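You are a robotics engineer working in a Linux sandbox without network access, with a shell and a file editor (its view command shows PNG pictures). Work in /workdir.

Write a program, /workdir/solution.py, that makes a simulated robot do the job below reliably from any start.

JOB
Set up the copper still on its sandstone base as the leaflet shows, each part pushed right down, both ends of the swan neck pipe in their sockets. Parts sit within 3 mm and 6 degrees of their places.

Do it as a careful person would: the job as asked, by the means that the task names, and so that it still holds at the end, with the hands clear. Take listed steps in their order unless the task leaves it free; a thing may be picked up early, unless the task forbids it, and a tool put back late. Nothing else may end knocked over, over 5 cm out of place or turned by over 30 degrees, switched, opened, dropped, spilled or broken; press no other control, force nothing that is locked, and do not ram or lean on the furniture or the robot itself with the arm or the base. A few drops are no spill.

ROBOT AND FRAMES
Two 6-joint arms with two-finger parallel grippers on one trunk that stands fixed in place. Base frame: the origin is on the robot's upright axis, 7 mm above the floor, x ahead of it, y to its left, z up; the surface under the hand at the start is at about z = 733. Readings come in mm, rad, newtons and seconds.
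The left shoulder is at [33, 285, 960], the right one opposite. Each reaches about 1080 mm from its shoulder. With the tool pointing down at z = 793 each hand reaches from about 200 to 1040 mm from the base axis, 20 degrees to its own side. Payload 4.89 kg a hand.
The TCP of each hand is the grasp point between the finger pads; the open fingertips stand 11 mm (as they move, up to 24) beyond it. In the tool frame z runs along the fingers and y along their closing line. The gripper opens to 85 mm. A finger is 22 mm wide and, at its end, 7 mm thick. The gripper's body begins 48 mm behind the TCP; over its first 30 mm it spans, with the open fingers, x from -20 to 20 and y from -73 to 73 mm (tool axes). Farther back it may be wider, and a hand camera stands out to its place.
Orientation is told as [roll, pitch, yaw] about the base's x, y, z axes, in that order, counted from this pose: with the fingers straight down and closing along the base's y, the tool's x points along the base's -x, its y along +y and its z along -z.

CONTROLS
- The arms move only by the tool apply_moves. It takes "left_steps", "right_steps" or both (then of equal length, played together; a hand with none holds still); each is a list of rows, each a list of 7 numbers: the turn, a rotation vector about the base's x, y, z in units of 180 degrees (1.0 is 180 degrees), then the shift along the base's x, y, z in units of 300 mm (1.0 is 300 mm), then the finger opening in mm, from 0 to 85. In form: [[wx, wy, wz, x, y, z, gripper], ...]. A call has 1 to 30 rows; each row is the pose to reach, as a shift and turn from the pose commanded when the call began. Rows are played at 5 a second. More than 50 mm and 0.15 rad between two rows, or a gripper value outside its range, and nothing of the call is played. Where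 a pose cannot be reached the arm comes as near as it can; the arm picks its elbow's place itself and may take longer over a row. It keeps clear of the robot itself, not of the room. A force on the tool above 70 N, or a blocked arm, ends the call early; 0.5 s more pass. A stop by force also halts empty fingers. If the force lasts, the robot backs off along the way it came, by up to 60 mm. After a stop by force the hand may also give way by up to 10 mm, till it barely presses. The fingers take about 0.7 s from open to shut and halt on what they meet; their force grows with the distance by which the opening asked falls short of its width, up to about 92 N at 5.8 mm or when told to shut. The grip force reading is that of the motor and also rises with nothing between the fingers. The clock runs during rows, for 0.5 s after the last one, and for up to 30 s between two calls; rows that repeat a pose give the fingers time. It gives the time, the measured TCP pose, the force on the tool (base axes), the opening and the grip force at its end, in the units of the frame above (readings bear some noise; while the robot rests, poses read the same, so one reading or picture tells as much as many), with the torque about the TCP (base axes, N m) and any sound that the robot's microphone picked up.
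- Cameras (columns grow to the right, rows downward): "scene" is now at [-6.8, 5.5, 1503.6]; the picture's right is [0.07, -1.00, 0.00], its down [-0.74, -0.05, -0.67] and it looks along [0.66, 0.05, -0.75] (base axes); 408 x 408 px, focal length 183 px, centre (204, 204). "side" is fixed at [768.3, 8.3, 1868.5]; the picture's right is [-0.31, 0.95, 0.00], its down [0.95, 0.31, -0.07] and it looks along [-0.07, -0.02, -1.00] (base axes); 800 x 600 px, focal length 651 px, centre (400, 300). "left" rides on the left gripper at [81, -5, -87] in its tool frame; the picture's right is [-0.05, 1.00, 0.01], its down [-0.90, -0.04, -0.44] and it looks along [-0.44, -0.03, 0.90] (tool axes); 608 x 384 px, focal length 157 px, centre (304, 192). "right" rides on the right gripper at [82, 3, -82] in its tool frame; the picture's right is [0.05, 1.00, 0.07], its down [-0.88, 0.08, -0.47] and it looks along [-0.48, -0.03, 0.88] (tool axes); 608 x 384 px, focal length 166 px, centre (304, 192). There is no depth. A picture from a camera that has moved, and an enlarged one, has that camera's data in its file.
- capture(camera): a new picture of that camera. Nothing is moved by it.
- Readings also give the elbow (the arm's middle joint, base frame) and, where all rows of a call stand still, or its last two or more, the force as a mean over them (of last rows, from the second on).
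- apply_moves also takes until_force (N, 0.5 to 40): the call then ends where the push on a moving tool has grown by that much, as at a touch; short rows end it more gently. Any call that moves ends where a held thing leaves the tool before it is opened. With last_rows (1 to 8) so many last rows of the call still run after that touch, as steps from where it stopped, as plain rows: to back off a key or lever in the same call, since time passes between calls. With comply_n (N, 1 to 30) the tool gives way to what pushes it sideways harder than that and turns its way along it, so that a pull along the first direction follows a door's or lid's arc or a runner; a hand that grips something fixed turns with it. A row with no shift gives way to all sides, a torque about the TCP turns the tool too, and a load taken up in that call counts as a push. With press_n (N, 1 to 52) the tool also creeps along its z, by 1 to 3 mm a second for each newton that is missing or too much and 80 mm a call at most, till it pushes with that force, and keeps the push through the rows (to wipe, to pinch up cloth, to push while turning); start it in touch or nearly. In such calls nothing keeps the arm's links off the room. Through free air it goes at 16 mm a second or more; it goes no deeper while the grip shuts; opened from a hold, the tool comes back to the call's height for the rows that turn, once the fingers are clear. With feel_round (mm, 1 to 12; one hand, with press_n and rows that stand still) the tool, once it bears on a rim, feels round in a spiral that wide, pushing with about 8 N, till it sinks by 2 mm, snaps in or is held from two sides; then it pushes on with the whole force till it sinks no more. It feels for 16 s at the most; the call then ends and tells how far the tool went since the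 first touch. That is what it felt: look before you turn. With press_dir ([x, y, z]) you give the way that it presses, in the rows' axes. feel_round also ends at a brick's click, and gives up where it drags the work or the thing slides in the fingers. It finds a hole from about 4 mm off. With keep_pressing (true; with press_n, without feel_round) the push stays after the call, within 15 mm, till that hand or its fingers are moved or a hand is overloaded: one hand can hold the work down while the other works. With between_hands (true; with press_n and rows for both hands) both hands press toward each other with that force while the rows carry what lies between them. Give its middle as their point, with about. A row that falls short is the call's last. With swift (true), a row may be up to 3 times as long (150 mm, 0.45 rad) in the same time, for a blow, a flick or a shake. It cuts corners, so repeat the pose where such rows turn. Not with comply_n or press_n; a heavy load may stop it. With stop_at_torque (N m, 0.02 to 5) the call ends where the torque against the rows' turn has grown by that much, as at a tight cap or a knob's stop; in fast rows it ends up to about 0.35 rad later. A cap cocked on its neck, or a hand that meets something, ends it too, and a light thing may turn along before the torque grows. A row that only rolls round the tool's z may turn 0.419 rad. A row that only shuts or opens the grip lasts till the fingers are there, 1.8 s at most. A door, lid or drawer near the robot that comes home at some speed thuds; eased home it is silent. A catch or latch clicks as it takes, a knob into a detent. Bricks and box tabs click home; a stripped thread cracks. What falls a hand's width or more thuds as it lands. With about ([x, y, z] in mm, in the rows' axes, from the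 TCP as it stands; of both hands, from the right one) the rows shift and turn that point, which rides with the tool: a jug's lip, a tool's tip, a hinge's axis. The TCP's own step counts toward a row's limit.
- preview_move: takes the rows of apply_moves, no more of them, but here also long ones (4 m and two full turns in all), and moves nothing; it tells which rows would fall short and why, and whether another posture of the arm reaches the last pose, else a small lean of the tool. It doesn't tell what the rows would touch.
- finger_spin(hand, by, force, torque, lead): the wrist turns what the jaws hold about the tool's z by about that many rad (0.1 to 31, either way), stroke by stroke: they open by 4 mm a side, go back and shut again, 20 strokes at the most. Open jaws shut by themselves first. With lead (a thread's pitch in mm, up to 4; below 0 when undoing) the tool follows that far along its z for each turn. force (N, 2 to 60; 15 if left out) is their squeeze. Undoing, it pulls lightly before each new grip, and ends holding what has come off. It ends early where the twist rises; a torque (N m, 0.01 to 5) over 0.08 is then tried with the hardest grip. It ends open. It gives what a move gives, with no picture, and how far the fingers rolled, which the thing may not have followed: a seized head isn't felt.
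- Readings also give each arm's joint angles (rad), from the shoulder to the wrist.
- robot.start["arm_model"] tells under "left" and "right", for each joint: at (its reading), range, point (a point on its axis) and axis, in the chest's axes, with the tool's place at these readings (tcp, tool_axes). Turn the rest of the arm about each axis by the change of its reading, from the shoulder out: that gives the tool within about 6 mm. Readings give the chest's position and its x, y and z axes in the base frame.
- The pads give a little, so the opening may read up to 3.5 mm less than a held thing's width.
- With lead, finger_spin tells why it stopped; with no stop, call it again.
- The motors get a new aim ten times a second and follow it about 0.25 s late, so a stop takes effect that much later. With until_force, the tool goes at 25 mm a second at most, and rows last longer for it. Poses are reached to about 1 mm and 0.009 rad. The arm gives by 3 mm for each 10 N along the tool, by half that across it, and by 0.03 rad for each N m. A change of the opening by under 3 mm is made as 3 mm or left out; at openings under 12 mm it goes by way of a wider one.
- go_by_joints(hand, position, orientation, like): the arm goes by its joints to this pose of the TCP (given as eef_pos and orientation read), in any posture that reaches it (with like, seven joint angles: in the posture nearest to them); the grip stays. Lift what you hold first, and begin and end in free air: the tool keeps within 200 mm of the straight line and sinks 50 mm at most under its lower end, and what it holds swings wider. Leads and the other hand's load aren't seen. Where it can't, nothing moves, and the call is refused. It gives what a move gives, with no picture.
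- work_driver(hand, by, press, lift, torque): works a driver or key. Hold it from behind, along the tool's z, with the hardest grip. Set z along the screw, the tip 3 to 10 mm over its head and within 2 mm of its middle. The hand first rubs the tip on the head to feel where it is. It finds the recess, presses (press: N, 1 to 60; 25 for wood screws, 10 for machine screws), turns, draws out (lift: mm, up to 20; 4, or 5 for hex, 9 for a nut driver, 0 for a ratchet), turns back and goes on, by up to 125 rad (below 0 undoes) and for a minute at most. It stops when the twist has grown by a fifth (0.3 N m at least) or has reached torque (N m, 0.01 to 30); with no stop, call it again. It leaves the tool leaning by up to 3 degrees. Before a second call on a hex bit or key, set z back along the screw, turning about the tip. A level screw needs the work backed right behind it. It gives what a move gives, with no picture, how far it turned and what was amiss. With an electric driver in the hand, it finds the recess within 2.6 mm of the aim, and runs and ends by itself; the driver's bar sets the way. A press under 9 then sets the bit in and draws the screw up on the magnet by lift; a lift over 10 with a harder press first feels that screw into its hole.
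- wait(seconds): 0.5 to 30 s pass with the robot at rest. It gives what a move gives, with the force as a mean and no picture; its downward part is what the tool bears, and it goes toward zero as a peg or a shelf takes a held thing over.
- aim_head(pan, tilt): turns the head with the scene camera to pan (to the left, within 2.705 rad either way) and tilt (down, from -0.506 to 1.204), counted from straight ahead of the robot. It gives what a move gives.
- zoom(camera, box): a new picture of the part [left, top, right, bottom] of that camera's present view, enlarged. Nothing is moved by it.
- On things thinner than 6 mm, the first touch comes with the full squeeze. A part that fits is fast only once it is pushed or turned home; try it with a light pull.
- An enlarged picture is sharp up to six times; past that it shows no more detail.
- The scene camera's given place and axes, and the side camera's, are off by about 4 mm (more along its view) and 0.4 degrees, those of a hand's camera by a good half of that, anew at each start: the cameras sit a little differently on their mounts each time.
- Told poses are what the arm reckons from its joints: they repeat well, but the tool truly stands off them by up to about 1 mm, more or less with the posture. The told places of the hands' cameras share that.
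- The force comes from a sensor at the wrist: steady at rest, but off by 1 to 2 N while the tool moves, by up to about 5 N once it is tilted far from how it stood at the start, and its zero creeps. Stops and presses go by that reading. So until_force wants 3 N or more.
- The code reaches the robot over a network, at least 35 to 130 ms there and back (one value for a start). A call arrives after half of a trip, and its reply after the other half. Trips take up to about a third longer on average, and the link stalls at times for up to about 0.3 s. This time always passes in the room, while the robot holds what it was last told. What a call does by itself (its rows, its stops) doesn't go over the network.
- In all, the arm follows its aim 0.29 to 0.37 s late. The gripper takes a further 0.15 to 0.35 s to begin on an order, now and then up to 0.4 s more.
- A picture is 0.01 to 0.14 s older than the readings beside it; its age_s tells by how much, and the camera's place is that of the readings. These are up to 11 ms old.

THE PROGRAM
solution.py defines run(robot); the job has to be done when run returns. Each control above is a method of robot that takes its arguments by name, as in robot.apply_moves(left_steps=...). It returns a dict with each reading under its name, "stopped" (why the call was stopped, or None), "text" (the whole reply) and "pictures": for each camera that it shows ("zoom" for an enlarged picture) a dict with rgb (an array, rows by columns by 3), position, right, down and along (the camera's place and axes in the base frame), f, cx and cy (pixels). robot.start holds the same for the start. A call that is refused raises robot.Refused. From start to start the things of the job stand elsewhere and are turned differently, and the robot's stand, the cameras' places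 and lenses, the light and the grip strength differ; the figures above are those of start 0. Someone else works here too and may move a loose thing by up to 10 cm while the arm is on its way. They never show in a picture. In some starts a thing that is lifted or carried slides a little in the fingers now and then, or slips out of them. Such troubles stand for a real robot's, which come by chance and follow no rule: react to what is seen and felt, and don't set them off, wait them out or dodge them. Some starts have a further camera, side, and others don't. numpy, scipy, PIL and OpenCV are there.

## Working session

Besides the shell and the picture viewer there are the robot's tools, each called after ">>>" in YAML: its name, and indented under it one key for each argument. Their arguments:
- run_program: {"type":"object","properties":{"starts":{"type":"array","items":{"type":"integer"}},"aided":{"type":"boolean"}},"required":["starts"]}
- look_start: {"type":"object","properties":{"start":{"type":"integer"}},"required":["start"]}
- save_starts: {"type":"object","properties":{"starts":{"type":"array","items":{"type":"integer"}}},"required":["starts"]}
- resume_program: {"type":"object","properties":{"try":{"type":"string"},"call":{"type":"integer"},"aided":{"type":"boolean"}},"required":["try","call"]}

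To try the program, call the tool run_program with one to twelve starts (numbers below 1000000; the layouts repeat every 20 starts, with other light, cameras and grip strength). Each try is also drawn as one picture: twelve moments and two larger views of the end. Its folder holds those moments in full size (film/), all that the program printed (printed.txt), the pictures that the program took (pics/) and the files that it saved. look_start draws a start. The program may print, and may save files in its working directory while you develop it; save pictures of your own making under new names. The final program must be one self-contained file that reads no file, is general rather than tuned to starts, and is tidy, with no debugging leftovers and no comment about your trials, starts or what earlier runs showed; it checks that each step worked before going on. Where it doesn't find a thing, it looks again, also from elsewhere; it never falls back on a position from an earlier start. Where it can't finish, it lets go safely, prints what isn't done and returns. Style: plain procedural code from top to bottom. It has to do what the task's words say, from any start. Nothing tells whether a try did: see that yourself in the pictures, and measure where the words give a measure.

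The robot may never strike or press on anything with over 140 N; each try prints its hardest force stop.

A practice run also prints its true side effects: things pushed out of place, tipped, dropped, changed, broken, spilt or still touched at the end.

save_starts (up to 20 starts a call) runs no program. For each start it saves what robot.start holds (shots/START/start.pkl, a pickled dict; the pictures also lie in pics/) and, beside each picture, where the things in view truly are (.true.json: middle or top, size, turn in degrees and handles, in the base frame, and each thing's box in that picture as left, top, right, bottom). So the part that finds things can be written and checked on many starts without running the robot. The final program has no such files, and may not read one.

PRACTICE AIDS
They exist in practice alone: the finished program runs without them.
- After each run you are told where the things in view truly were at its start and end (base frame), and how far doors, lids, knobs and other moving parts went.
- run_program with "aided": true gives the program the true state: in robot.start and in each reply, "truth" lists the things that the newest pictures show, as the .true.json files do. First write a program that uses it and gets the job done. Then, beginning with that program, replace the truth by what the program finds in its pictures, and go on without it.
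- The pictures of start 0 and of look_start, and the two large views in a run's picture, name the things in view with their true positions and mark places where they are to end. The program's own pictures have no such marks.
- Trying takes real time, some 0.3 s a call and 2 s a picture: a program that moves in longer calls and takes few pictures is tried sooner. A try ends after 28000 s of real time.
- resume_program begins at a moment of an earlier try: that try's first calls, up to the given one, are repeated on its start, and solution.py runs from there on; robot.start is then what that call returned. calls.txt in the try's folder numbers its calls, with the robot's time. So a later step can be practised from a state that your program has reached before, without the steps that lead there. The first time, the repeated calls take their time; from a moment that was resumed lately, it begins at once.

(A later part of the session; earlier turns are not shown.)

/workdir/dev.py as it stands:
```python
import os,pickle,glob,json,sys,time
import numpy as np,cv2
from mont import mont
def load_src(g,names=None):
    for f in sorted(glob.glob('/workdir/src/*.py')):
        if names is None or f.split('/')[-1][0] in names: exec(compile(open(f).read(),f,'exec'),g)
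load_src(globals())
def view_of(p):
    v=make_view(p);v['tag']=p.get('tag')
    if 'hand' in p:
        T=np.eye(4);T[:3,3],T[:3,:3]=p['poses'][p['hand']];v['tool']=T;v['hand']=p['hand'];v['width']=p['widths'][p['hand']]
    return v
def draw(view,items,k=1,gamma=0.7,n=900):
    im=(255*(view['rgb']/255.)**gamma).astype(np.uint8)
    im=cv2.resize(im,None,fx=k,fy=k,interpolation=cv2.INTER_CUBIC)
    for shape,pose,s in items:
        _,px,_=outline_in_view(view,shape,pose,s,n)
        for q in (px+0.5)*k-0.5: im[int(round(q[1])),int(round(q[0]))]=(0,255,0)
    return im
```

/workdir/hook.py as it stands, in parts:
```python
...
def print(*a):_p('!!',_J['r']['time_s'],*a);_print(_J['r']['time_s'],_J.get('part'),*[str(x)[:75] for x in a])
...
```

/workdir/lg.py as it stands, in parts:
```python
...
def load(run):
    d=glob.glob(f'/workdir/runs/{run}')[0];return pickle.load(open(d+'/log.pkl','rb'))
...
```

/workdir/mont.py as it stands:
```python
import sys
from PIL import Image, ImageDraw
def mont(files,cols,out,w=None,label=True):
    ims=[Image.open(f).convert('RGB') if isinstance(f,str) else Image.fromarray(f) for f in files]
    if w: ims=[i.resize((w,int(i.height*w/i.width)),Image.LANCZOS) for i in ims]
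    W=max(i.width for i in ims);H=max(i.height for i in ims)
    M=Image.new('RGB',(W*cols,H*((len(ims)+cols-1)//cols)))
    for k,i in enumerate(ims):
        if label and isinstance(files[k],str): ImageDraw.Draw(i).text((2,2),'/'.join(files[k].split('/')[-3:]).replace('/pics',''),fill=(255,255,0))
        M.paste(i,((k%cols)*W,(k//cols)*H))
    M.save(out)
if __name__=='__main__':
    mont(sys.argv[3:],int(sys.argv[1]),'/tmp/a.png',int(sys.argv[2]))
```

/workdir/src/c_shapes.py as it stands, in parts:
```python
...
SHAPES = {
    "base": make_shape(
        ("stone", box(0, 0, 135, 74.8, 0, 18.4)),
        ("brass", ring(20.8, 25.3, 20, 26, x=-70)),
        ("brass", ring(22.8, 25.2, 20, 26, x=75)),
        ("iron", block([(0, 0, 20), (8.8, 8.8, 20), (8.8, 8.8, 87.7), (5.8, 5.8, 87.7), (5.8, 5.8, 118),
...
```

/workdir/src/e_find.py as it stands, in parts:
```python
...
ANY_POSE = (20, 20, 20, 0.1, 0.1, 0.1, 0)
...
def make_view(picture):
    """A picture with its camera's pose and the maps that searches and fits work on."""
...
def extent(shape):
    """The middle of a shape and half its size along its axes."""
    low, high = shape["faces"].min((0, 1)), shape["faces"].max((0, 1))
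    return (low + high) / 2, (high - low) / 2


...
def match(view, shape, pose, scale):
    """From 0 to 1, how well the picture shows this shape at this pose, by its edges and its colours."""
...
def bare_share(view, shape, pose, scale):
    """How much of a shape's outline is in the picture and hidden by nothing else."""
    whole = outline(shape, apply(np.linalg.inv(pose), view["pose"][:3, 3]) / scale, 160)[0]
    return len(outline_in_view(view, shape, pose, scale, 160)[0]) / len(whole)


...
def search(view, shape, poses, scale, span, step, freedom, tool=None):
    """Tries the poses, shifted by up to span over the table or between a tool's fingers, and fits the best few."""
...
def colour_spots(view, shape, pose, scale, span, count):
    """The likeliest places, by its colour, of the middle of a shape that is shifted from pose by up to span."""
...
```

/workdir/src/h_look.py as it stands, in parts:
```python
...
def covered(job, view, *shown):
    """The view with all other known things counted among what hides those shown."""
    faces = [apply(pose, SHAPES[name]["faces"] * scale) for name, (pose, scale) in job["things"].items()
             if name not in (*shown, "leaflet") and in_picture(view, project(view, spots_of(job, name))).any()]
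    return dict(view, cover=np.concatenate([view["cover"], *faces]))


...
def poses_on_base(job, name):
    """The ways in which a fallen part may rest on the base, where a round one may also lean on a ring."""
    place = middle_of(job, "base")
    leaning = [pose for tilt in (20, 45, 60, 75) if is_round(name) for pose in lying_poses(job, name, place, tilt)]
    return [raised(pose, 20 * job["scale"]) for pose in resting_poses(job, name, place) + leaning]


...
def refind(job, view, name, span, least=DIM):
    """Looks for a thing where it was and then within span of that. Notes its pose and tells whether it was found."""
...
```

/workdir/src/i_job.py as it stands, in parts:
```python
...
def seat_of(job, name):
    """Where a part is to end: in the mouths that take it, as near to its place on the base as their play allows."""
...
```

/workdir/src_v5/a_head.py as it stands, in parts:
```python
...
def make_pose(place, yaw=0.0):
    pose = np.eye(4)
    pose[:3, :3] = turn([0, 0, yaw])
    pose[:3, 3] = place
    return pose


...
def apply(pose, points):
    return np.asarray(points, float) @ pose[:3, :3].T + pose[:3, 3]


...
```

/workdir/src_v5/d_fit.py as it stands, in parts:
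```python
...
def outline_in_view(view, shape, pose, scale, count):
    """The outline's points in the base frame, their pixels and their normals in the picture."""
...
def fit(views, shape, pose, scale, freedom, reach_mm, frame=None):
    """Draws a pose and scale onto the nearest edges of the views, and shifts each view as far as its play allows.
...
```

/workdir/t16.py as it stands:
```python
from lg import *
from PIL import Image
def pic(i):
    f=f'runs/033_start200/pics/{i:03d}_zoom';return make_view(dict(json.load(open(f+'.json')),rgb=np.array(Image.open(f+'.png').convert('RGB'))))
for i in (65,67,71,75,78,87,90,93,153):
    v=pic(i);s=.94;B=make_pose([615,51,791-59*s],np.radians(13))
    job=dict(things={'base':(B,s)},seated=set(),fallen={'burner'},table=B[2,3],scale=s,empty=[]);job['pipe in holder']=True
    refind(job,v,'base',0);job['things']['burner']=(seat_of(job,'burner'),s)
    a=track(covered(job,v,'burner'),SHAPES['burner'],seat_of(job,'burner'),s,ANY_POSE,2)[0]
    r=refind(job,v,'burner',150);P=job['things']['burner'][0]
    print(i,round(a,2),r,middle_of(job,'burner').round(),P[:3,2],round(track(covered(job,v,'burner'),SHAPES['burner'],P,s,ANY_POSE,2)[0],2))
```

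```bash
cd /workdir && sed -n 330,570p src/i_job.py; cat hook.py
```

```text
        return True
    view = paired(job, hand, view, pose)[0] if name == "pipe" else view
    score, pose, _ = best_of([track(view, shape, pose, scale, IN_SEAT, 1.5),
                              search(view, shape, [pose, seat], scale, 5, 1, IN_SEAT)])
    if score > FAINT and distance(pose, seat) < 4 and tilt_of(pose) < 0.09:
        job["things"][name] = (pose, scale)
        job["seated"].add(name)
    else:
        job["seated"].discard(name)
    return name in job["seated"]


def still_seated(job, hand, name):
    """Goes to look whether a part that was put in is still in its seat. Tells None if the hand can't get there."""
    tool = viewpoint(job, hand, middle_of(job, name), 120)
    if tool is None:
        return None
    travel(job, hand, tool)
    check_base(job, hand)
    return check_seated(job, hand, look(job, hand, spots_of(job, name), 20), name)


def inspect(job, hand):
    """Looks at the topmost part on each side of the still, and on down as long as they are out of their seats."""
    for stack in (("dome", "column", "pot", "stove", "burner"), ("cooler", "bracket", "flask")):
        for name in stack:
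            if name in job["seated"] and still_seated(job, hand, name):
                break


def check_placed(job, hand, name):
    """Checks that a part that was let go is in its seat and near its place, and with the pipe the two that it joins."""
    if not check_seated(job, hand, look(job, hand, spots_of(job, name), 20), name):
        raise RuntimeError(f"the {name} doesn't sit right")
    joined = list(PARTS[name]["mouths"]) if name == "pipe" else []
    for other in joined:
        still_seated(job, hand, other)
        job["seated"].add(other)
    off, worst = max((np.linalg.norm(off_place(job, each, job["things"][each][0])), each) for each in [name] + joined)
    if off > (2.5 if job["attempts"][name] <= 5 else 3):
        job["seated"].discard(name)
        raise RuntimeError(f"the {worst} sits {off:.1f} mm off its place")


# ---------------------------------------------------------------- putting a part in

def descend(job, hand, goal, height):
    """Comes down to this height over goal: by touch from where the fingers could hit the part if it slipped out."""
    name = hand["holds"]
    safe = (2 * extent(SHAPES[name])[1][2] - PARTS[name]["tips"]) * job["scale"] + 10
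    come_down(job, hand, raised(goal, max(safe, height + 5)))
    if lower(job, hand, goal[2, 3] + height, 8, 4):
        raise RuntimeError(f"the {name} slipped out or met something on its way down")


def push_home(job, hand, goal):
    """Lowers the held part gently, feels its way in, and then pushes it. Gives how far it stays over its goal."""
    name, height, seat = hand["holds"], goal[2, 3], goal @ hand["load"]
    for force in (4, 6, 9):
        lower(job, hand, height - 4 - force, force, 1.5)
        if hand["tool"][2, 3] < height + 2:
            break
    else:
        feel_in(job, hand)
    for force in (15, 30) if hand["tool"][2, 3] < height + PARTS[name]["depth"] - 3 else ():
        if not lower(job, hand, height - 6 - 0.6 * force, force, 2):
            # Either the fingers have slid down the part, or nothing bears it.
            ease(job, hand, at_height(hand["aim"], hand["tool"][2, 3]))
            check_load(job, hand, look(job, hand, held_spots(job, hand), 15), FIRM_IN_HAND)
            if (hand["tool"] @ hand["load"])[2, 3] < seat[2, 3] - 5:
                raise RuntimeError(f"the {name} met nothing in its seat")
        if hand["tool"][2, 3] < height + 1.5:
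            break
    return hand["tool"][2, 3] - height


def centre(job, hand, aimed):
    """Slides the held part within the play of its seat, and of those below it, to its place.

    Of the way that the hand had to feel from the pose aimed at, half is put down to how the part lies in the fingers.
    """
    name, base = hand["holds"], job["things"]["base"][0]
    pose = make_pose((aimed - hand["tool"])[:3, 3] * [0.5, 0.5, 0]) @ hand["tool"] @ hand["load"]
    shift = TOWARD_POST.get(name, 0) * base[:3, 1] - off_place(job, name, pose)
    twist = wrap(yaw_of(base) - yaw_of(pose)) * (name == "pipe")
    goal = make_pose(shift) @ nudge(pose, about=[0, 0, twist]) @ np.linalg.inv(pose) @ hand["aim"]
    if name == "pipe" or (is_round(name) and np.linalg.norm(shift) > 0.5):
        ease(job, hand, raised(goal, 0.3), 0.7)


def insert(job, hand):
    """Brings the held part to its seat and pushes it right down."""
    name = hand["holds"]
    entry = PARTS[name]["depth"] * job["scale"] + 12
    number = choose_place(job, hand, places_in_seat)

    def goal():
        return places_in_seat(job, hand, name)[number][1] @ np.linalg.inv(hand["load"])

    travel(job, hand, peek_pose(name, goal()))
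    view = check_base(job, hand)
    for host in PARTS[name]["mouths"]:
        if host != "base" and not check_seated(job, hand, view, host):
            raise RuntimeError(f"the {host} doesn't show in its seat")
    descend(job, hand, goal(), entry)
    check_load(job, hand, look(job, hand, held_spots(job, hand), 15), FIRM_IN_HAND)
    ease(job, hand, raised(goal(), entry - 6))
    aimed = goal()
    high = push_home(job, hand, aimed)
    if high > 2.8 or base_has_moved(job, hand):
        ease(job, hand, raised(hand["aim"], entry), 5)
        raise RuntimeError(f"the {name} stops {high:.0f} mm short of its seat" if high > 2.8 else "the base has moved")
    centre(job, hand, aimed)


def set_down(job, hand):
    """Sets the held part down on a free spot of the table, or the pipe in its holder."""
    name = hand["holds"]
    cost, place = places_aside(job, hand, name)[choose_place(job, hand, places_aside)]
    travel(job, hand, raised(place, 55) @ np.linalg.inv(hand["load"]))
    try:
        check_load(job, hand, look(job, hand, held_spots(job, hand), 15))
    except RuntimeError as trouble:
        print(f"Trouble: {trouble}.")
    goal = place @ np.linalg.inv(hand["load"])
    descend(job, hand, goal, 25)
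    if name == "pipe" and cost == 0:
        job["pipe in holder"] = push_home(job, hand, goal) < 4
    else:
        lower(job, hand, goal[2, 3] - 20, 5, 3)
    release(job, hand)


# ---------------------------------------------------------------- the job

def loaded_hand(job):
    """The hand that still has a part between its fingers, if any. After a slip, the still is looked over."""
    for hand in job["hands"].values():
        name = hand["holds"]
        if name:
            set_fingers(job, hand, 0)
            if hand["width"] > 3:
                return hand
            hand["holds"], seat = None, seat_of(job, name)
            job["fallen"].add(name)
            job["things"][name] = (seat, job["scale"])
            if sideways(hand["tool"] @ hand["load"], seat) > 20:
                del job["things"][name]
            make_way(job, hand)
            inspect(job, hand)
    return None


def is_handy(job, name):
    """Whether a part stands upright where a hand can take it straight to its seat."""
    try:
        best_grip(job, name, top_grips, places_in_seat)
    except RuntimeError:
        return False
    return tilt_of(job["things"][name][0]) < 0.45


def fetch(job, name):
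    """Takes a part from wherever it now is, and first stands it on a free spot if need be. Gives the hand."""
    if marker_of(job, name) in job["things"] and job["attempts"][name] > 2:
        look_afresh(job, name)
    if marker_of(job, name) not in job["things"]:
        find_lost(job, marker_of(job, name))
    if name == "pipe" and tilt_of(job["things"][name][0]) > 0.8:
        return take(job, name, cross_grips, places_between)
    for _ in range(3):
        if name == "pipe" or is_handy(job, name):
            break
        set_down(job, take(job, name, top_grips, places_aside))
    return take(job, name, top_grips, places_in_seat)


def install(job, name):
    """One attempt to put a part in its seat. After several in vain, the arms begin afresh."""
    hand = loaded_hand(job)
    if job["attempts"][name] % 4 == 0:
        make_way(job, None)
    if hand and (hand["holds"] != name or hand["misses"] >= 3):
        set_down(job, hand)
    if not hand or not hand["holds"]:
        hand = fetch(job, name)
    hand["misses"] += 1
    if held_across(hand):
        hand = hand_over(job, hand)
    insert(job, hand)
    release(job, hand)
    check_placed(job, hand, name)


def assemble(job):
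    """Puts in the first part that is missing, again and again."""
    while job["seated"] != set(PARTS):
        name = next(name for name in PARTS if name not in job["seated"])
        job["attempts"][name] += 1
        if job["attempts"][name] > 12:
            raise RuntimeError(f"the {name} won't go in")
        try:
            install(job, name)
        except RuntimeError as trouble:
            print(f"Trouble: {trouble}.")


def clear_hands(job):
    hand = loaded_hand(job)
    if hand:
        set_down(job, hand)
    make_way(job, None)


def begin(robot):
    """All that the program knows, in one dict; things maps a name to a pose and a scale."""
    job = {"robot": robot, "hands": {"left": {"side": 1}, "right": {"side": -1}}, "things": {}, "seated": set(),
           "fallen": set(), "table": 740.0, "scale": 1.0, "pipe in holder": True, "empty": [],
           "attempts": dict.fromkeys(PARTS, 0)}
    note(job, robot.start)
    for name, hand in job["hands"].items():
        lens = make_view(robot.start["pictures"][name])
        hand.update(name=name, aim=hand["tool"], opening=85, holds=None, failed=[], lens=lens,
                    mount=np.linalg.inv(hand["tool"]) @ lens["pose"])
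    robot.aim_head(pan=0.0, tilt=0.82)
    job["head"] = make_view(robot.capture(camera="scene")["pictures"]["scene"])
    return job


def run(robot):
    job = begin(robot)
    for stages in ((learn_scene, assemble), (clear_hands,)):
        try:
            for stage in stages:
                stage(job)
        except (RuntimeError, robot.Refused) as trouble:
            print(f"Stopped: {trouble}.")
    missing = [name for name in PARTS if name not in job["seated"]]
    print("Not done: " + ", ".join(missing) if missing else "The still is set up.")


# ---- development hook
import pickle as _pk, time as _t, sys as _sys
_LOG=[];_J={};_T=[]
def _p(*a): _T.append(' '.join(str(x) for x in a))
def _wrap(name,after):
    f=globals()[name]
    def g(*a,**k):
        before={h:dict(v) for h,v in _J['job']['hands'].items()} if 'job' in _J else None
        r=f(*a,**k);after(r,before,*a,**k);return r
    globals()[name]=g
np.set_printoptions(precision=1,suppress=True,linewidth=200)
_wrap('begin',lambda r,b,*a:_J.update(job=r))
def _note(r,b,job,reply):
    _J['r']=reply
    if reply.get('stopped') and 'changed by as much' not in reply['stopped']: _p(reply['time_s'],'STOP',reply['stopped'][:80],[(h['tool'][:3,3],h['width'],h['holds']) for h in job['hands'].values()])
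    ex={k:v for k,v in reply.items() if k not in('text','truth','pictures','stopped','time_s','arm_model') and not k.startswith(('left_','right_','chest','head','stop')) and 'allow' not in k}
    if ex:_p(reply['time_s'],'EXTRA',ex)
_wrap('note',_note)
def _look(v,b,job,hand,*a):
    _LOG.append(dict(rgb=v['rgb'],pose=v['pose'],f=v['f'],centre=v['centre'],tool=v['tool'],width=hand['width'],hand=hand['name'],holds=hand['holds'],load=hand.get('load'),things=dict(job['things']),seated=list(job['seated']),fallen=set(job['fallen']),inh=job['pipe in holder'],table=job['table'],scale=job['scale'],t=_J['r']['time_s'],tag=_sys._getframe(2).f_code.co_name,part=_J.get('part')))
_wrap('look',_look)
def _head(p,b,job):
    v=make_view(p);_LOG.append(dict(rgb=v['rgb'],pose=v['pose'],f=v['f'],centre=v['centre'],things=dict(job['things']),seated=list(job['seated']),fallen=set(job['fallen']),inh=job['pipe in holder'],table=job['table'],scale=job['scale'],t=_J['r']['time_s'],tag='head',part=_J.get('part')))
_wrap('head_picture',_head)
def _search(r,b,view,shape,poses,scale,*a,**k):
    fr=_sys._getframe(2).f_code.co_name
    if fr!='find':_p('   ',len(_LOG)-1,fr,[n for n in SHAPES if SHAPES[n] is shape][0],f'{r[0]:.2f}',*(((r[1]-poses[len(poses)//2])[:3,3],f'{r[2]/_J["job"]["scale"]:.3f}') if r[1] is not None else ()))
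_wrap('search',_search)
def _track(r,b,view,shape,pose,scale,*a,**k):
    fr=_sys._getframe(2).f_code.co_name
    if fr!='<genexpr>':_p('   ',len(_LOG)-1,fr,'T',[n for n in SHAPES if SHAPES[n] is shape][0],f'{r[0]:.2f}',(r[1]-pose)[:3,3],f'{r[2]/_J["job"]["scale"]:.3f}')
_wrap('track',_track)
_wrap('find',lambda r,b,view,shape,*a,**k:_p('   ',len(_LOG)-1,'FIND',[n for n in SHAPES if SHAPES[n] is shape][0],f'{r[0]:.2f}',*((r[1][:3,3],f'{np.degrees(tilt_of(r[1])):.0f}') if r[1] is not None else ())))
_wrap('adjust',lambda r,b,job,hand,*a:_p('adjust',f'{r[0]:.2f}',r[1][:3,3],f'yaw {np.degrees(yaw_of(r[1])):.1f} len {r[2]*270:.1f}',(r[3]-hand['mount'])[:3,3]))
def _load(r,b,job,hand,*a):
    a=b[hand['name']]['load'];_p('    load change',(hand['load']-a)[:3,3],np.degrees(turn_between(a,hand['load'])),'w',hand['width'])
_wrap('check_load',_load)
_wrap('lower',lambda r,b,job,hand,h,force,st:_p('    lower',force,r,'z',hand['tool'][2,3],'dev',(hand['tool']-hand['aim'])[:3,3],_J['r'][hand['name']+'_force']))
_wrap('push_home',lambda r,b,job,hand,goal,*a:_p('    HIGH',hand['holds'],f'{r:.1f}',_J['r']['time_s']))
_wrap('best_grip',lambda r,b,job,name,*a:_sys._getframe(2).f_code.co_name!='is_handy' and (_J.update(part=name),_p(_J['r']['time_s'],'GRIP',name,r[0]['name'],r[1][:3,3],f'yaw {np.degrees(yaw_of(r[1])):.0f} lean {np.degrees(np.arcsin(r[1][2,0])):.0f}')))
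def _hcu(v,b,job,hand,*a):
    _look(dict(v,tool=hand['tool']),b,job,hand);_LOG[-1]['tag']='headclose'
_wrap('head_close_up',_hcu)
_wrap('feel_in',lambda r,b,job,hand:_p('    FEEL',(hand['tool']-b[hand['name']]['tool'])[:3,3]))
_wrap('centre',lambda r,b,job,hand,*a:_p('    CENTRE',(hand['tool']-b[hand['name']]['tool'])[:3,3]@job['things']['base'][0][:3,:3],np.subtract(hand['force'],b[hand['name']]['force'])))
_wrap('check_seated',lambda r,b,job,hand,view,name:_p('    SEATED',name,r,off_place(job,name,job['things'][name][0])@job['things']['base'][0][:3,:2],f'tilt {np.degrees(tilt_of(job["things"][name][0])):.1f}'))
_wrap('bare_share',lambda r,b,*a:_sys._getframe(2).f_code.co_name=='check_seated' and _p('    bare',round(r,2)))
_install=install;_S=[]
def install(job,name):
    import copy
    _S.append((_J['r']['time_s'],name,copy.deepcopy(dict(job,robot=None,head=None,hands={n:dict(h,lens=None) for n,h in job['hands'].items()}))));_J['part']=name
    return _install(job,name)
def _restore(robot,run,name,k=0):
    robot.start['pictures']={n:robot.capture(camera=n)['pictures'][n] for n in('left','right','scene')}
    job=begin(robot);st=[s for s in _pk.load(open(f'/workdir/runs/{run}/states.pkl','rb')) if s[1]==name][k][2]
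    for n,h in st['hands'].items():h['lens']=job['hands'][n]['lens']
    for h in st['hands'].values():h.setdefault('failed',[])
    st.setdefault('redone',[]);job.update(st,robot=robot,head=job['head'],seated=set(st['seated']));job['fallen']|=job['seated'];return job
_wrap('ease',lambda r,b,job,hand,goal,*a:_p('    ease dev',(hand['tool']-goal)[:3,3]))
def _ends(robot):
    job=_J['job'];T={t['name']:t for t in robot.capture(camera='scene')['truth']};s=job['scale'];B=job['things']['base'][0]
    get=lambda w:[t for n,t in T.items() if w in n and 'holder' not in n]
    b=get('base')[0];yaw=yaw_of(B);dy=wrap(np.radians(b['yaw'])-yaw);yaw+=dy-np.clip(dy,-.009,.009)
    c=np.array(b['centre'])-[0,0,59*s];c=c+np.clip(B[:3,3]-c,-.3,.3);Bi=np.linalg.inv(make_pose(c,yaw));out=[]
    for n,nom in zip(PARTS,[(-70,0,40),(-70,0,48),(-70,0,106.2),(-70,0,154.2),(-70,0,194.2),(75,0,50),(75,16,99.5),(75,0,127.7),(2.5,0,207.3)]):
        for t in get(n)[:1]:
            o=apply(Bi,t['centre'])-np.array(nom)*s;out.append(f"{n[:4]} {np.linalg.norm(o):.1f}/{t['tilt']:.0f}");_p('END',n,*o.round(2),t['tilt'],t['yaw']-b['yaw'])
    _print('ENDS',*out)
_run=run;_print=print
def print(*a):_p('!!',_J['r']['time_s'],*a);_print(_J['r']['time_s'],_J.get('part'),*[str(x)[:75] for x in a])
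def run(robot):
    try:
        _run(robot)
        if 'truth' in robot.start:_ends(robot)
    finally:
        _pk.dump(_LOG,open('log.pkl','wb'));_pk.dump(_S,open('states.pkl','wb'));open('trace.txt','w').write('\n'.join(_T)+'\n');_print('cpu',round(_t.process_time()))
```

```bash
cd /workdir && time python3 t16.py; cat pv.py; cat lg.py | head -40; python3 pv.py 3 600 033_start200 65 67 71 75 78 87 90 93 153
```

```text
65 0.43 True [686.  66. 770.] [ 0.81  0.03 -0.59] 0.98
67 0.57 True [681.  74. 769.] [ 0.72  0.01 -0.69] 0.86
71 0.29 True [543.  39. 774.] [-0.04  0.01  1.  ] 0.52
75 0.62 True [688.  65. 769.] [ 0.7  -0.   -0.71] 1.0
78 0.39 True [677.  63. 769.] [ 0.61 -0.4  -0.68] 0.97
87 0.64 True [545.  37. 798.] [-0.04  0.15  0.99] 0.68
90 0.65 True [543.  40. 789.] [ 0.03 -0.02  1.  ] 0.66
93 0.38 True [557.  28. 780.] [ 0.76 -0.65  0.08] 0.88
153 0.25 False [551.  36. 774.] [0. 0. 1.] 0.25
import sys,glob,numpy as np
from PIL import Image
from mont import mont
mont([np.array(Image.open(glob.glob(f'/workdir/runs/{sys.argv[3]}/pics/{int(i):03d}_*.png')[0]).convert('RGB')) for i in sys.argv[4].split(',')],int(sys.argv[1]),'/tmp/a.png',int(sys.argv[2]))
from dev import *
np.set_printoptions(precision=2,suppress=True,linewidth=170)
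def load(run):
    d=glob.glob(f'/workdir/runs/{run}')[0];return pickle.load(open(d+'/log.pkl','rb'))
def V(e):
    P=e['pose'];v=make_view(dict(rgb=e['rgb'],position=P[:3,3],right=P[:3,0],down=P[:3,1],along=P[:3,2],f=e['f'],cx=e['centre'][0]+.5,cy=e['centre'][1]+.5))
    if 'tool' in e:v['tool']=e['tool'];v['cover']=apply(e['tool'],finger_faces(e['width']))
    return v
def J(e):
    return {'things':dict(e['things']),'seated':list(e['seated']),'table':e['table'],'scale':e['scale'],'pipe in holder':e.get('inh',True),'fallen':set(e.get('fallen',()))}
def show(e,outl=True,k=1):
    th=dict(e['things'])
    if e.get('holds'):th[e['holds']]=(e['tool']@e['load'],th[e['holds']][1])
    v=V(e);im=(255*(v['rgb']/255.)**0.7).astype(np.uint8);im=cv2.resize(im,None,fx=k,fy=k,interpolation=cv2.INTER_CUBIC)
    for n in th if outl else []:
        _,px,_=outline_in_view(covered({'things':th},v,n),SHAPES[n],*th[n],500)
        for q in (px+0.5)*k-0.5: im[int(round(q[1])),int(round(q[0]))]=(0,255,0)
    return im
if __name__=='__main__':
    ims=[]
    for a in sys.argv[3:]:
        r,ids=a.split(':');L=load(r)
        ims+=[show(L[int(i.rstrip('n'))],not i.endswith('n')) for i in ids.split(',')]
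    mont(ims,int(sys.argv[1]),'/tmp/a.png',int(sys.argv[2]))
real	0m41.912s
user	0m42.172s
sys	0m0.236s
```

View /tmp/a.png

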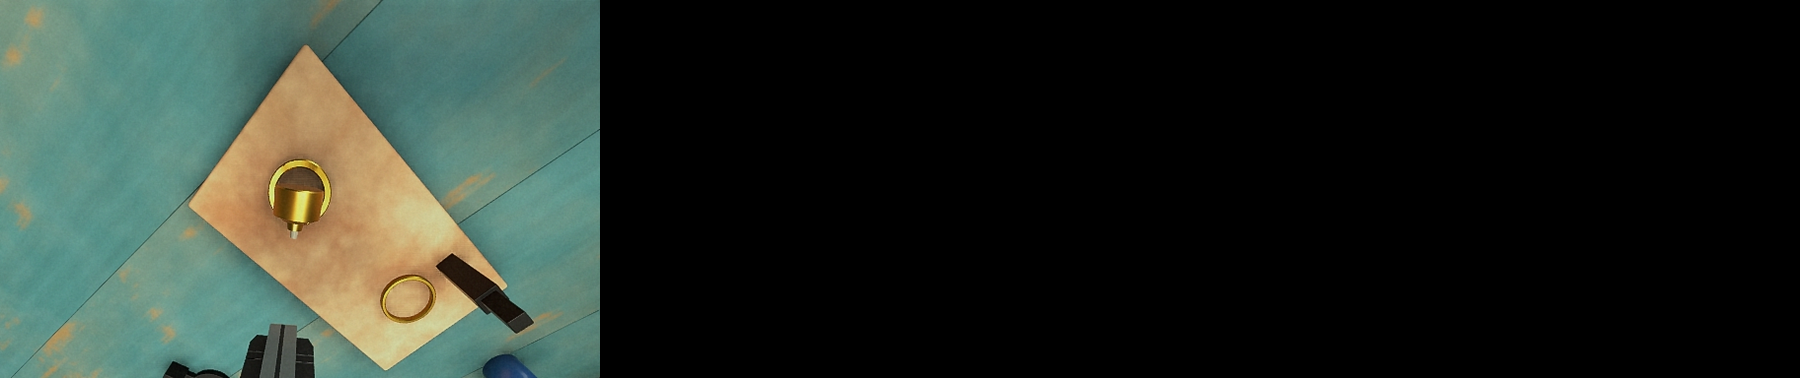

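```bash
cd /workdir && python3 pv.py 3 600 033_start200 65,67,71,75,78,87,90,93,153
```

```text
(no output)
```

View /tmp/a.png

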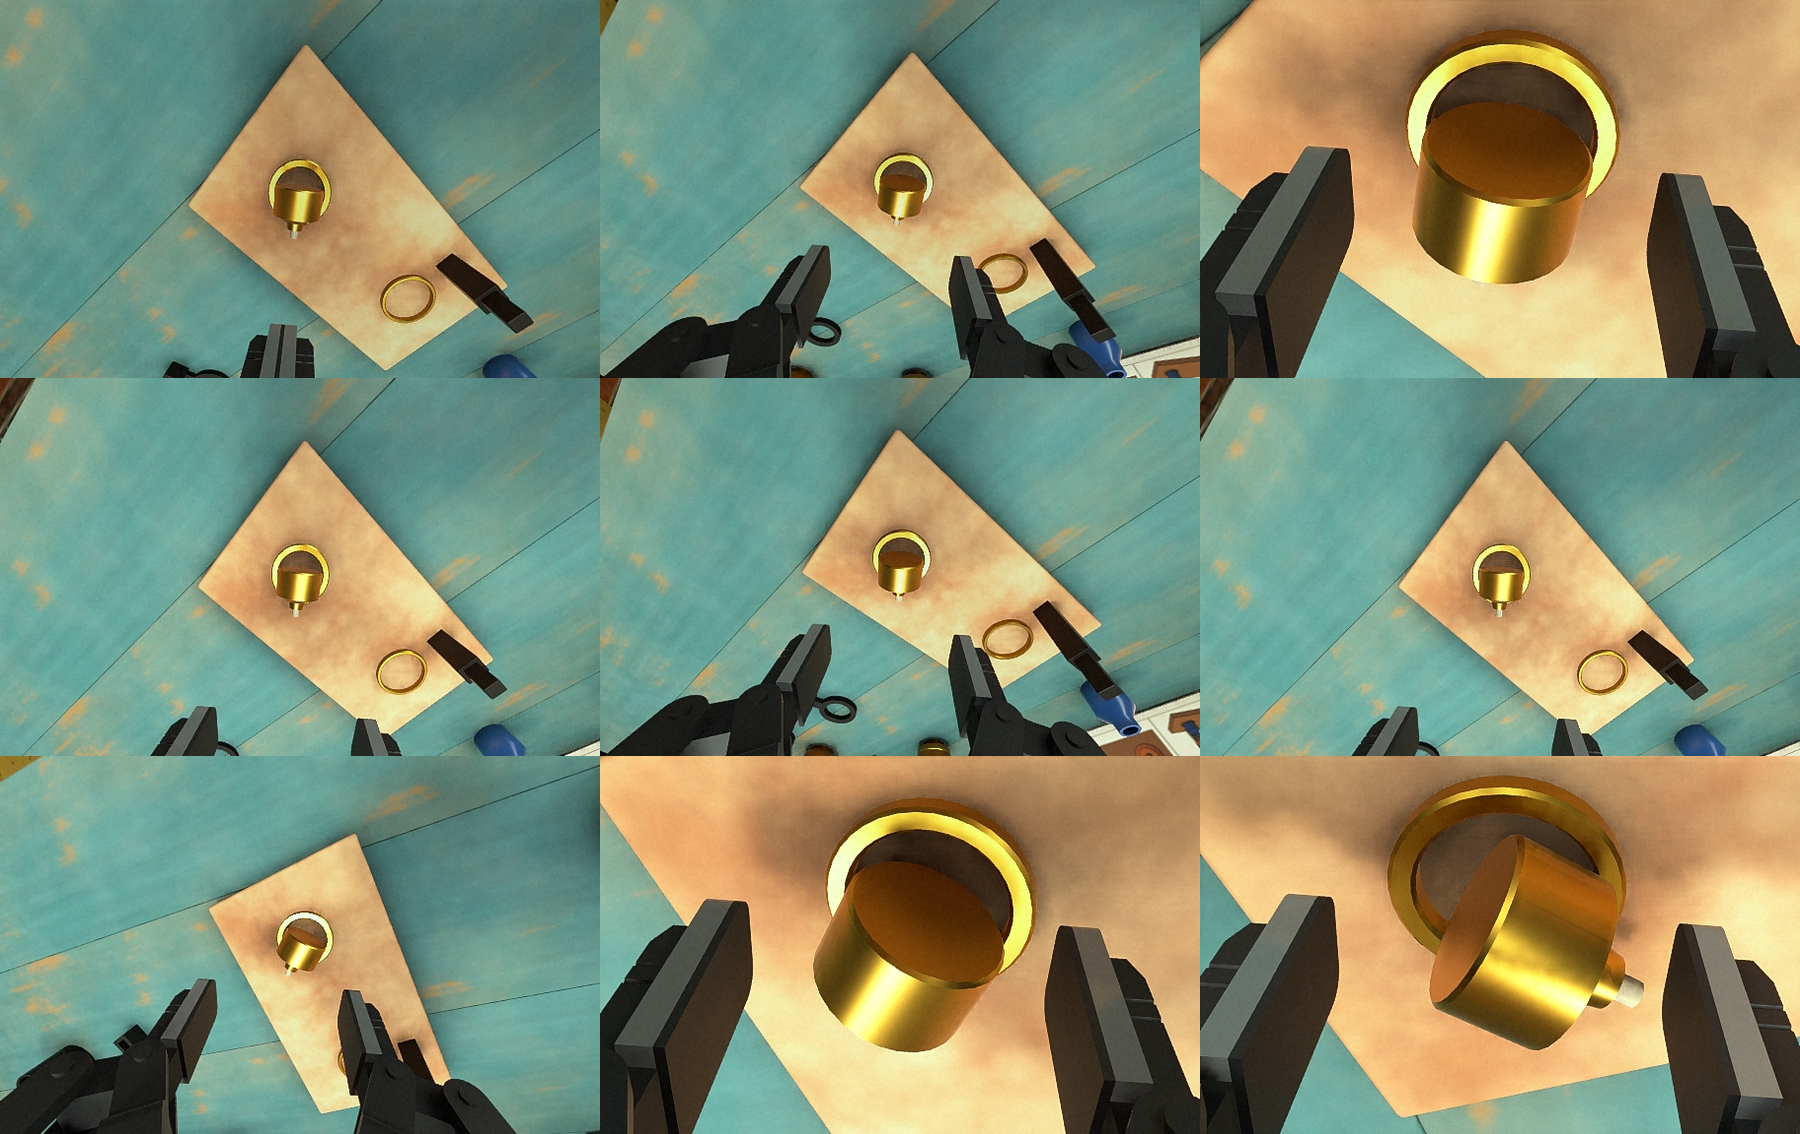

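```bash
cd /workdir && cat dev.py | head -20; cat > t18.py <<'E'
from lg import *
from PIL import Image
def pic(i):
    f=f'runs/033_start200/pics/{i:03d}_zoom';return make_view(dict(json.load(open(f+'.json')),rgb=np.array(Image.open(f+'.png').convert('RGB'))))
ims=[]
for i in (65,67,75,90):
    v=pic(i);s=.94;B=make_pose([615,51,791-59*s],np.radians(13))
    job=dict(things={'base':(B,s)},seated=set(),fallen={'burner'},table=B[2,3],scale=s,empty=[]);job['pipe in holder']=True
    refind(job,v,'base',0);job['things']['burner']=(seat_of(job,'burner'),s)
    bare=covered(job,v,'burner');sh=SHAPES['burner'];poses=poses_on_base(job,'burner')
    middle, half = (s * value for value in extent(sh))
    im=v['rgb'].copy()
    for spot in colour_spots(bare,sh,poses[0],s,170,8):
        there = [make_pose((spot - apply(pose, middle)) * [1, 1, 0]) @ pose for pose in poses]
        sc,P,_=search(bare,sh,there,s,0.7*half.max(),half.max()/16,ANY_POSE)
        if P is None: continue
        print(i,spot.round(),round(sc,2),apply(P,middle).round(),P[:3,2],round(bare_share(bare,sh,P,s),2))
        _,px,_=outline_in_view(bare,sh,P,s,300)
        for q in px: im[int(round(q[1])),int(round(q[0]))]=(255,0,255)
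    _,px,_=outline_in_view(v,SHAPES['base'],*job['things']['base'],600)
    for q in px: im[int(round(q[1])),int(round(q[0]))]=(0,255,0)
    ims.append(im)
mont(ims,2,'/tmp/a.png',950)
E
python3 t18.py
```

```text
import os,pickle,glob,json,sys,time
import numpy as np,cv2
from mont import mont
def load_src(g,names=None):
    for f in sorted(glob.glob('/workdir/src/*.py')):
        if names is None or f.split('/')[-1][0] in names: exec(compile(open(f).read(),f,'exec'),g)
load_src(globals())
def view_of(p):
    v=make_view(p);v['tag']=p.get('tag')
    if 'hand' in p:
        T=np.eye(4);T[:3,3],T[:3,:3]=p['poses'][p['hand']];v['tool']=T;v['hand']=p['hand'];v['width']=p['widths'][p['hand']]
    return v
def draw(view,items,k=1,gamma=0.7,n=900):
    im=(255*(view['rgb']/255.)**gamma).astype(np.uint8)
    im=cv2.resize(im,None,fx=k,fy=k,interpolation=cv2.INTER_CUBIC)
    for shape,pose,s in items:
        _,px,_=outline_in_view(view,shape,pose,s,n)
        for q in (px+0.5)*k-0.5: im[int(round(q[1])),int(round(q[0]))]=(0,255,0)
    return im
65 [526. -22. 774.] 0.41 [522. -39. 769.] [ 0.23 -0.94  0.25] 0.9
65 [526.  93. 774.] 0.28 [532. 101. 761.] [-0.25  0.97  0.09] 0.85
65 [611.  -7. 774.] 0.26 [605. -14. 783.] [ 0.25 -0.92  0.29] 1.0
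65 [553.  33. 774.] 0.68 [545.  37. 789.] [0.26 0.   0.96] 1.0
65 [702.  57. 774.] 0.97 [685.  66. 771.] [ 0.81  0.03 -0.59] 1.0
65 [671.  96. 774.] 0.54 [678.  81. 773.] [ 0.37  0.63 -0.69] 1.0
65 [653.  60. 774.] 0.62 [669.  71. 777.] [-0.73  0.46  0.5 ] 1.0
65 [523.  24. 774.] 0.53 [537.  38. 767.] [-0.76  0.22 -0.61] 1.0
67 [522. -15. 774.] 0.41 [519. -29. 780.] [ 0.22 -0.85  0.48] 1.0
67 [688. 136. 774.] 0.71 [689. 124. 770.] [ 0.23 -0.97 -0.03] 0.4
67 [658. 130. 774.] 0.56 [678. 128. 767.] [ 0.26  0.89 -0.37] 0.63
67 [697.  72. 774.] 0.9 [695.  73. 755.] [ 0.72  0.01 -0.69] 0.99
67 [652.  84. 774.] 0.74 [675.  71. 767.] [-0.91  0.04  0.42] 1.0
67 [534.  39. 774.] 0.63 [545.  35. 773.] [ 0.56 -0.57 -0.6 ] 1.0
67 [552.  27. 774.] 0.7 [550.  33. 781.] [ 0.71 -0.63 -0.33] 1.0
75 [526. -25. 774.] 0.35 [516. -26. 766.] [ 0.94  0.19 -0.29] 1.0
75 [695. 139. 774.] 0.55 [686. 130. 763.] [ 0.25  0.92 -0.3 ] 0.57
75 [599. 102. 774.] 0.18 [595. 113. 781.] [-0.21  0.98  0.04] 1.0
75 [689.   9. 774.] 0.17 [691.  19. 771.] [ 0.67 -0.02 -0.74] 1.0
75 [550.  36. 774.] 0.68 [546.  29. 775.] [-0.45 -0.62 -0.64] 1.0
75 [704.  60. 774.] 0.93 [685.  65. 774.] [ 0.7  -0.   -0.71] 1.0
75 [698.  90. 774.] 0.88 [684.  74. 769.] [ 0.7   0.27 -0.67] 1.0
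75 [650.  84. 774.] 0.44 [668.  78. 766.] [-0.67  0.64 -0.37] 1.0
90 [525. -20. 774.] 0.43 [520. -32. 780.] [ 0.21 -0.89  0.41] 1.0
90 [652. 128. 774.] 0.59 [673. 125. 760.] [-0.    0.76 -0.65] 0.75
90 [691. 137. 774.] 0.52 [676. 125. 775.] [ 0.42  0.86 -0.3 ] 0.74
90 [555.  28. 774.] 0.65 [551.  34. 785.] [ 0.6  -0.42  0.68] 1.0
90 [685.  46. 774.] 0.37 [673.  53. 769.] [-0.01 -1.   -0.01] 0.91
```

View /tmp/a.png

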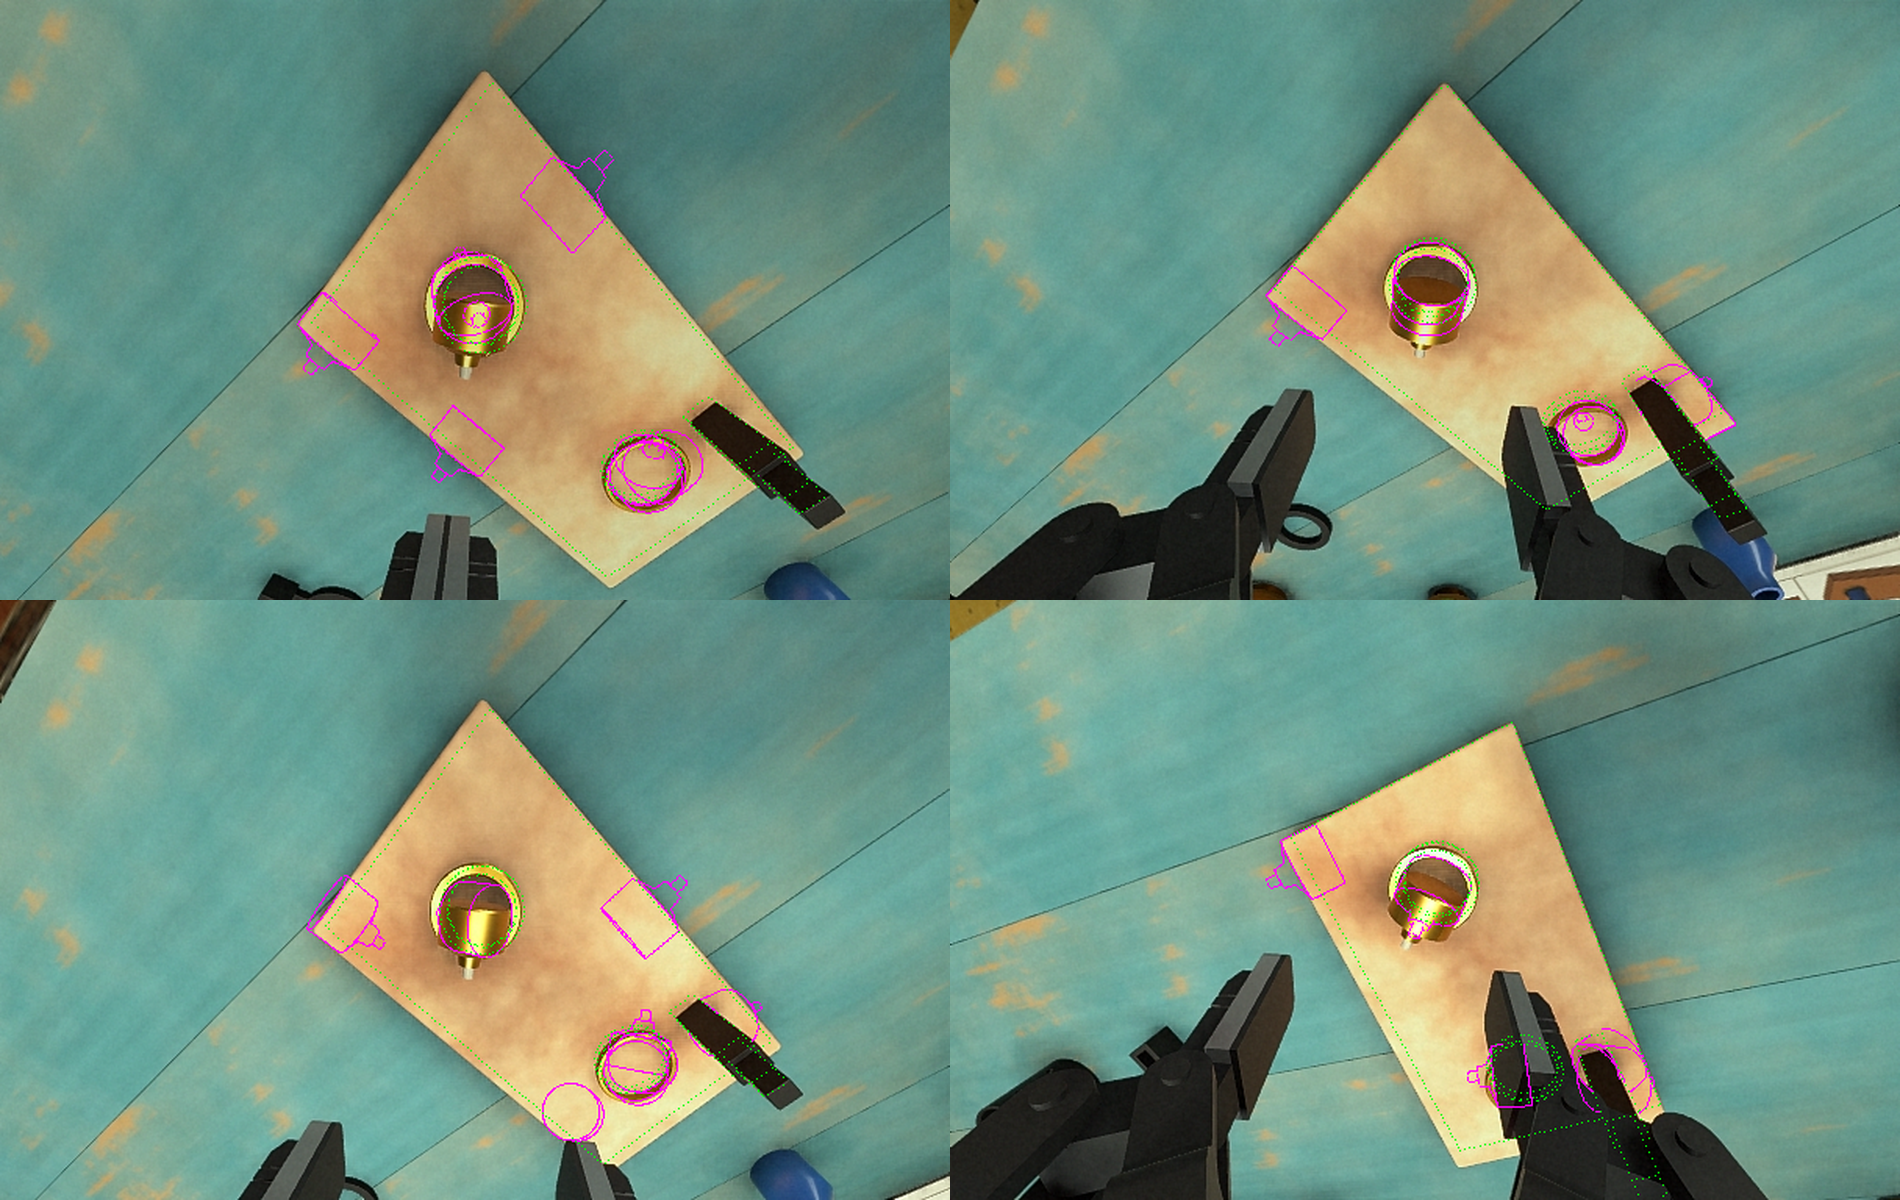

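```bash
cd /workdir && cat > t18.py <<'E'
from lg import *
from PIL import Image
def pic(i):
    f=f'runs/033_start200/pics/{i:03d}_zoom';return make_view(dict(json.load(open(f+'.json')),rgb=np.array(Image.open(f+'.png').convert('RGB'))))
def unexplained(job, view):
    free = np.ones(view["rgb"].shape[:2], np.uint8)
    for name in ("base", *job["seated"]):
        pixels = outline_in_view(view, SHAPES[name], *job["things"][name], 2000)[1]
        free[tuple(pixels[:, ::-1].round().astype(int).T)] = 0
    return dict(view, edges=view["edges"] * cv2.erode(free, np.ones((K, K)))[..., None])
K=int(sys.argv[1])
s=1.0;B=make_pose([615,51,791-59*s],np.radians(13))
vs=[dict(pic(i),play=1) for i in (65,67,75,90)]
B,s=fit(vs,SHAPES['base'],B,s,(20,20,10,0,0,.1,.05),8);print(B[:3,3],s)
ims=[]
for i in (65,67,75,90):
    v=pic(i)
    job=dict(things={'base':(B,s)},seated=set(),fallen={'burner'},table=B[2,3],scale=s,empty=[]);job['pipe in holder']=True
    refind(job,v,'base',0);job['things']['burner']=(seat_of(job,'burner'),s)
    bare0=covered(job,v,'burner');bare=unexplained(job,bare0) if K else bare0;sh=SHAPES['burner'];poses=poses_on_base(job,'burner')
    middle, half = (s * value for value in extent(sh))
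    im=v['rgb'].copy()
    for spot in colour_spots(bare,sh,poses[0],s,170,8):
        there = [make_pose((spot - apply(pose, middle)) * [1, 1, 0]) @ pose for pose in poses]
        sc,P,_=search(bare,sh,there,s,0.7*half.max(),half.max()/16,ANY_POSE)
        if P is None or sc<.3: continue
        print(i,spot.round(),round(sc,2),round(match(bare0,sh,P,s),2),apply(P,middle).round(),P[:3,2],round(bare_share(bare,sh,P,s),2))
        _,px,_=outline_in_view(bare,sh,P,s,300)
        for q in px: im[int(round(q[1])),int(round(q[0]))]=(255,0,255)
    _,px,_=outline_in_view(v,SHAPES['base'],*job['things']['base'],600)
    for q in px: im[int(round(q[1])),int(round(q[0]))]=(0,255,0)
    ims.append(im)
mont(ims,2,'/tmp/a.png',950)
E
python3 t18.py 0; python3 t18.py 5
```

```text
[616.37  50.2  737.35] 0.9847578480413836
65 [528. -22. 777.] 0.43 0.43 [525. -27. 796.] [ 0.25 -0.93  0.28] 1.0
65 [547.  35. 777.] 0.75 0.75 [554.  40. 779.] [ 0.53  0.5  -0.69] 1.0
65 [662.  92. 777.] 0.84 0.84 [679.  75. 770.] [ 0.26  0.65 -0.71] 1.0
65 [646.  60. 777.] 0.42 0.42 [660.  67. 778.] [-0.89  0.02 -0.45] 1.0
65 [570.   7. 777.] 0.56 0.56 [556.  22. 775.] [ 0.72 -0.7  -0.02] 1.0
67 [522. -12. 777.] 0.41 0.41 [519. -23. 788.] [ 0.23 -0.85  0.47] 1.0
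67 [687. 134. 777.] 0.58 0.58 [694. 124. 757.] [-0.18  0.98  0.01] 0.48
67 [658.  96. 777.] 0.65 0.65 [681.  81. 763.] [ 0.53  0.49 -0.69] 0.93
67 [544.  39. 777.] 0.78 0.78 [559.  25. 775.] [ 0.75 -0.66 -0.01] 1.0
75 [525. -22. 777.] 0.42 0.42 [520. -18. 779.] [-0.21  0.91 -0.37] 1.0
75 [547.  35. 777.] 0.78 0.78 [553.  40. 781.] [ 0.55  0.49 -0.68] 1.0
75 [655.  95. 777.] 0.48 0.48 [668.  86. 774.] [ 0.12  0.71 -0.69] 1.0
90 [523. -18. 777.] 0.42 0.42 [515. -13. 785.] [ 1.    0.06 -0.05] 1.0
90 [647. 118. 777.] 0.43 0.43 [640. 112. 765.] [ 0.73  0.22 -0.65] 1.0
90 [691. 134. 777.] 0.54 0.54 [678. 127. 776.] [ 0.3   0.88 -0.36] 0.81
90 [545.  36. 777.] 0.7 0.7 [554.  31. 774.] [ 0.61 -0.47 -0.64] 1.0
[616.37  50.2  737.35] 0.9847578480413836
65 [547.  35. 777.] 0.36 0.57 [560.  24. 773.] [-0.65 -0.76 -0.04] 1.0
65 [570.   7. 777.] 0.34 0.47 [557.  21. 778.] [ 0.56  0.83 -0.06] 1.0
67 [544.  39. 777.] 0.55 0.78 [559.  25. 775.] [ 0.75 -0.66 -0.01] 1.0
75 [547.  35. 777.] 0.35 0.55 [562.  24. 769.] [0.69 0.72 0.02] 1.0
90 [647. 118. 777.] 0.35 0.42 [629. 104. 779.] [-0.04  0.96 -0.29] 1.0
90 [545.  36. 777.] 0.53 0.77 [560.  28. 778.] [ 0.82 -0.57 -0.01] 1.0
```

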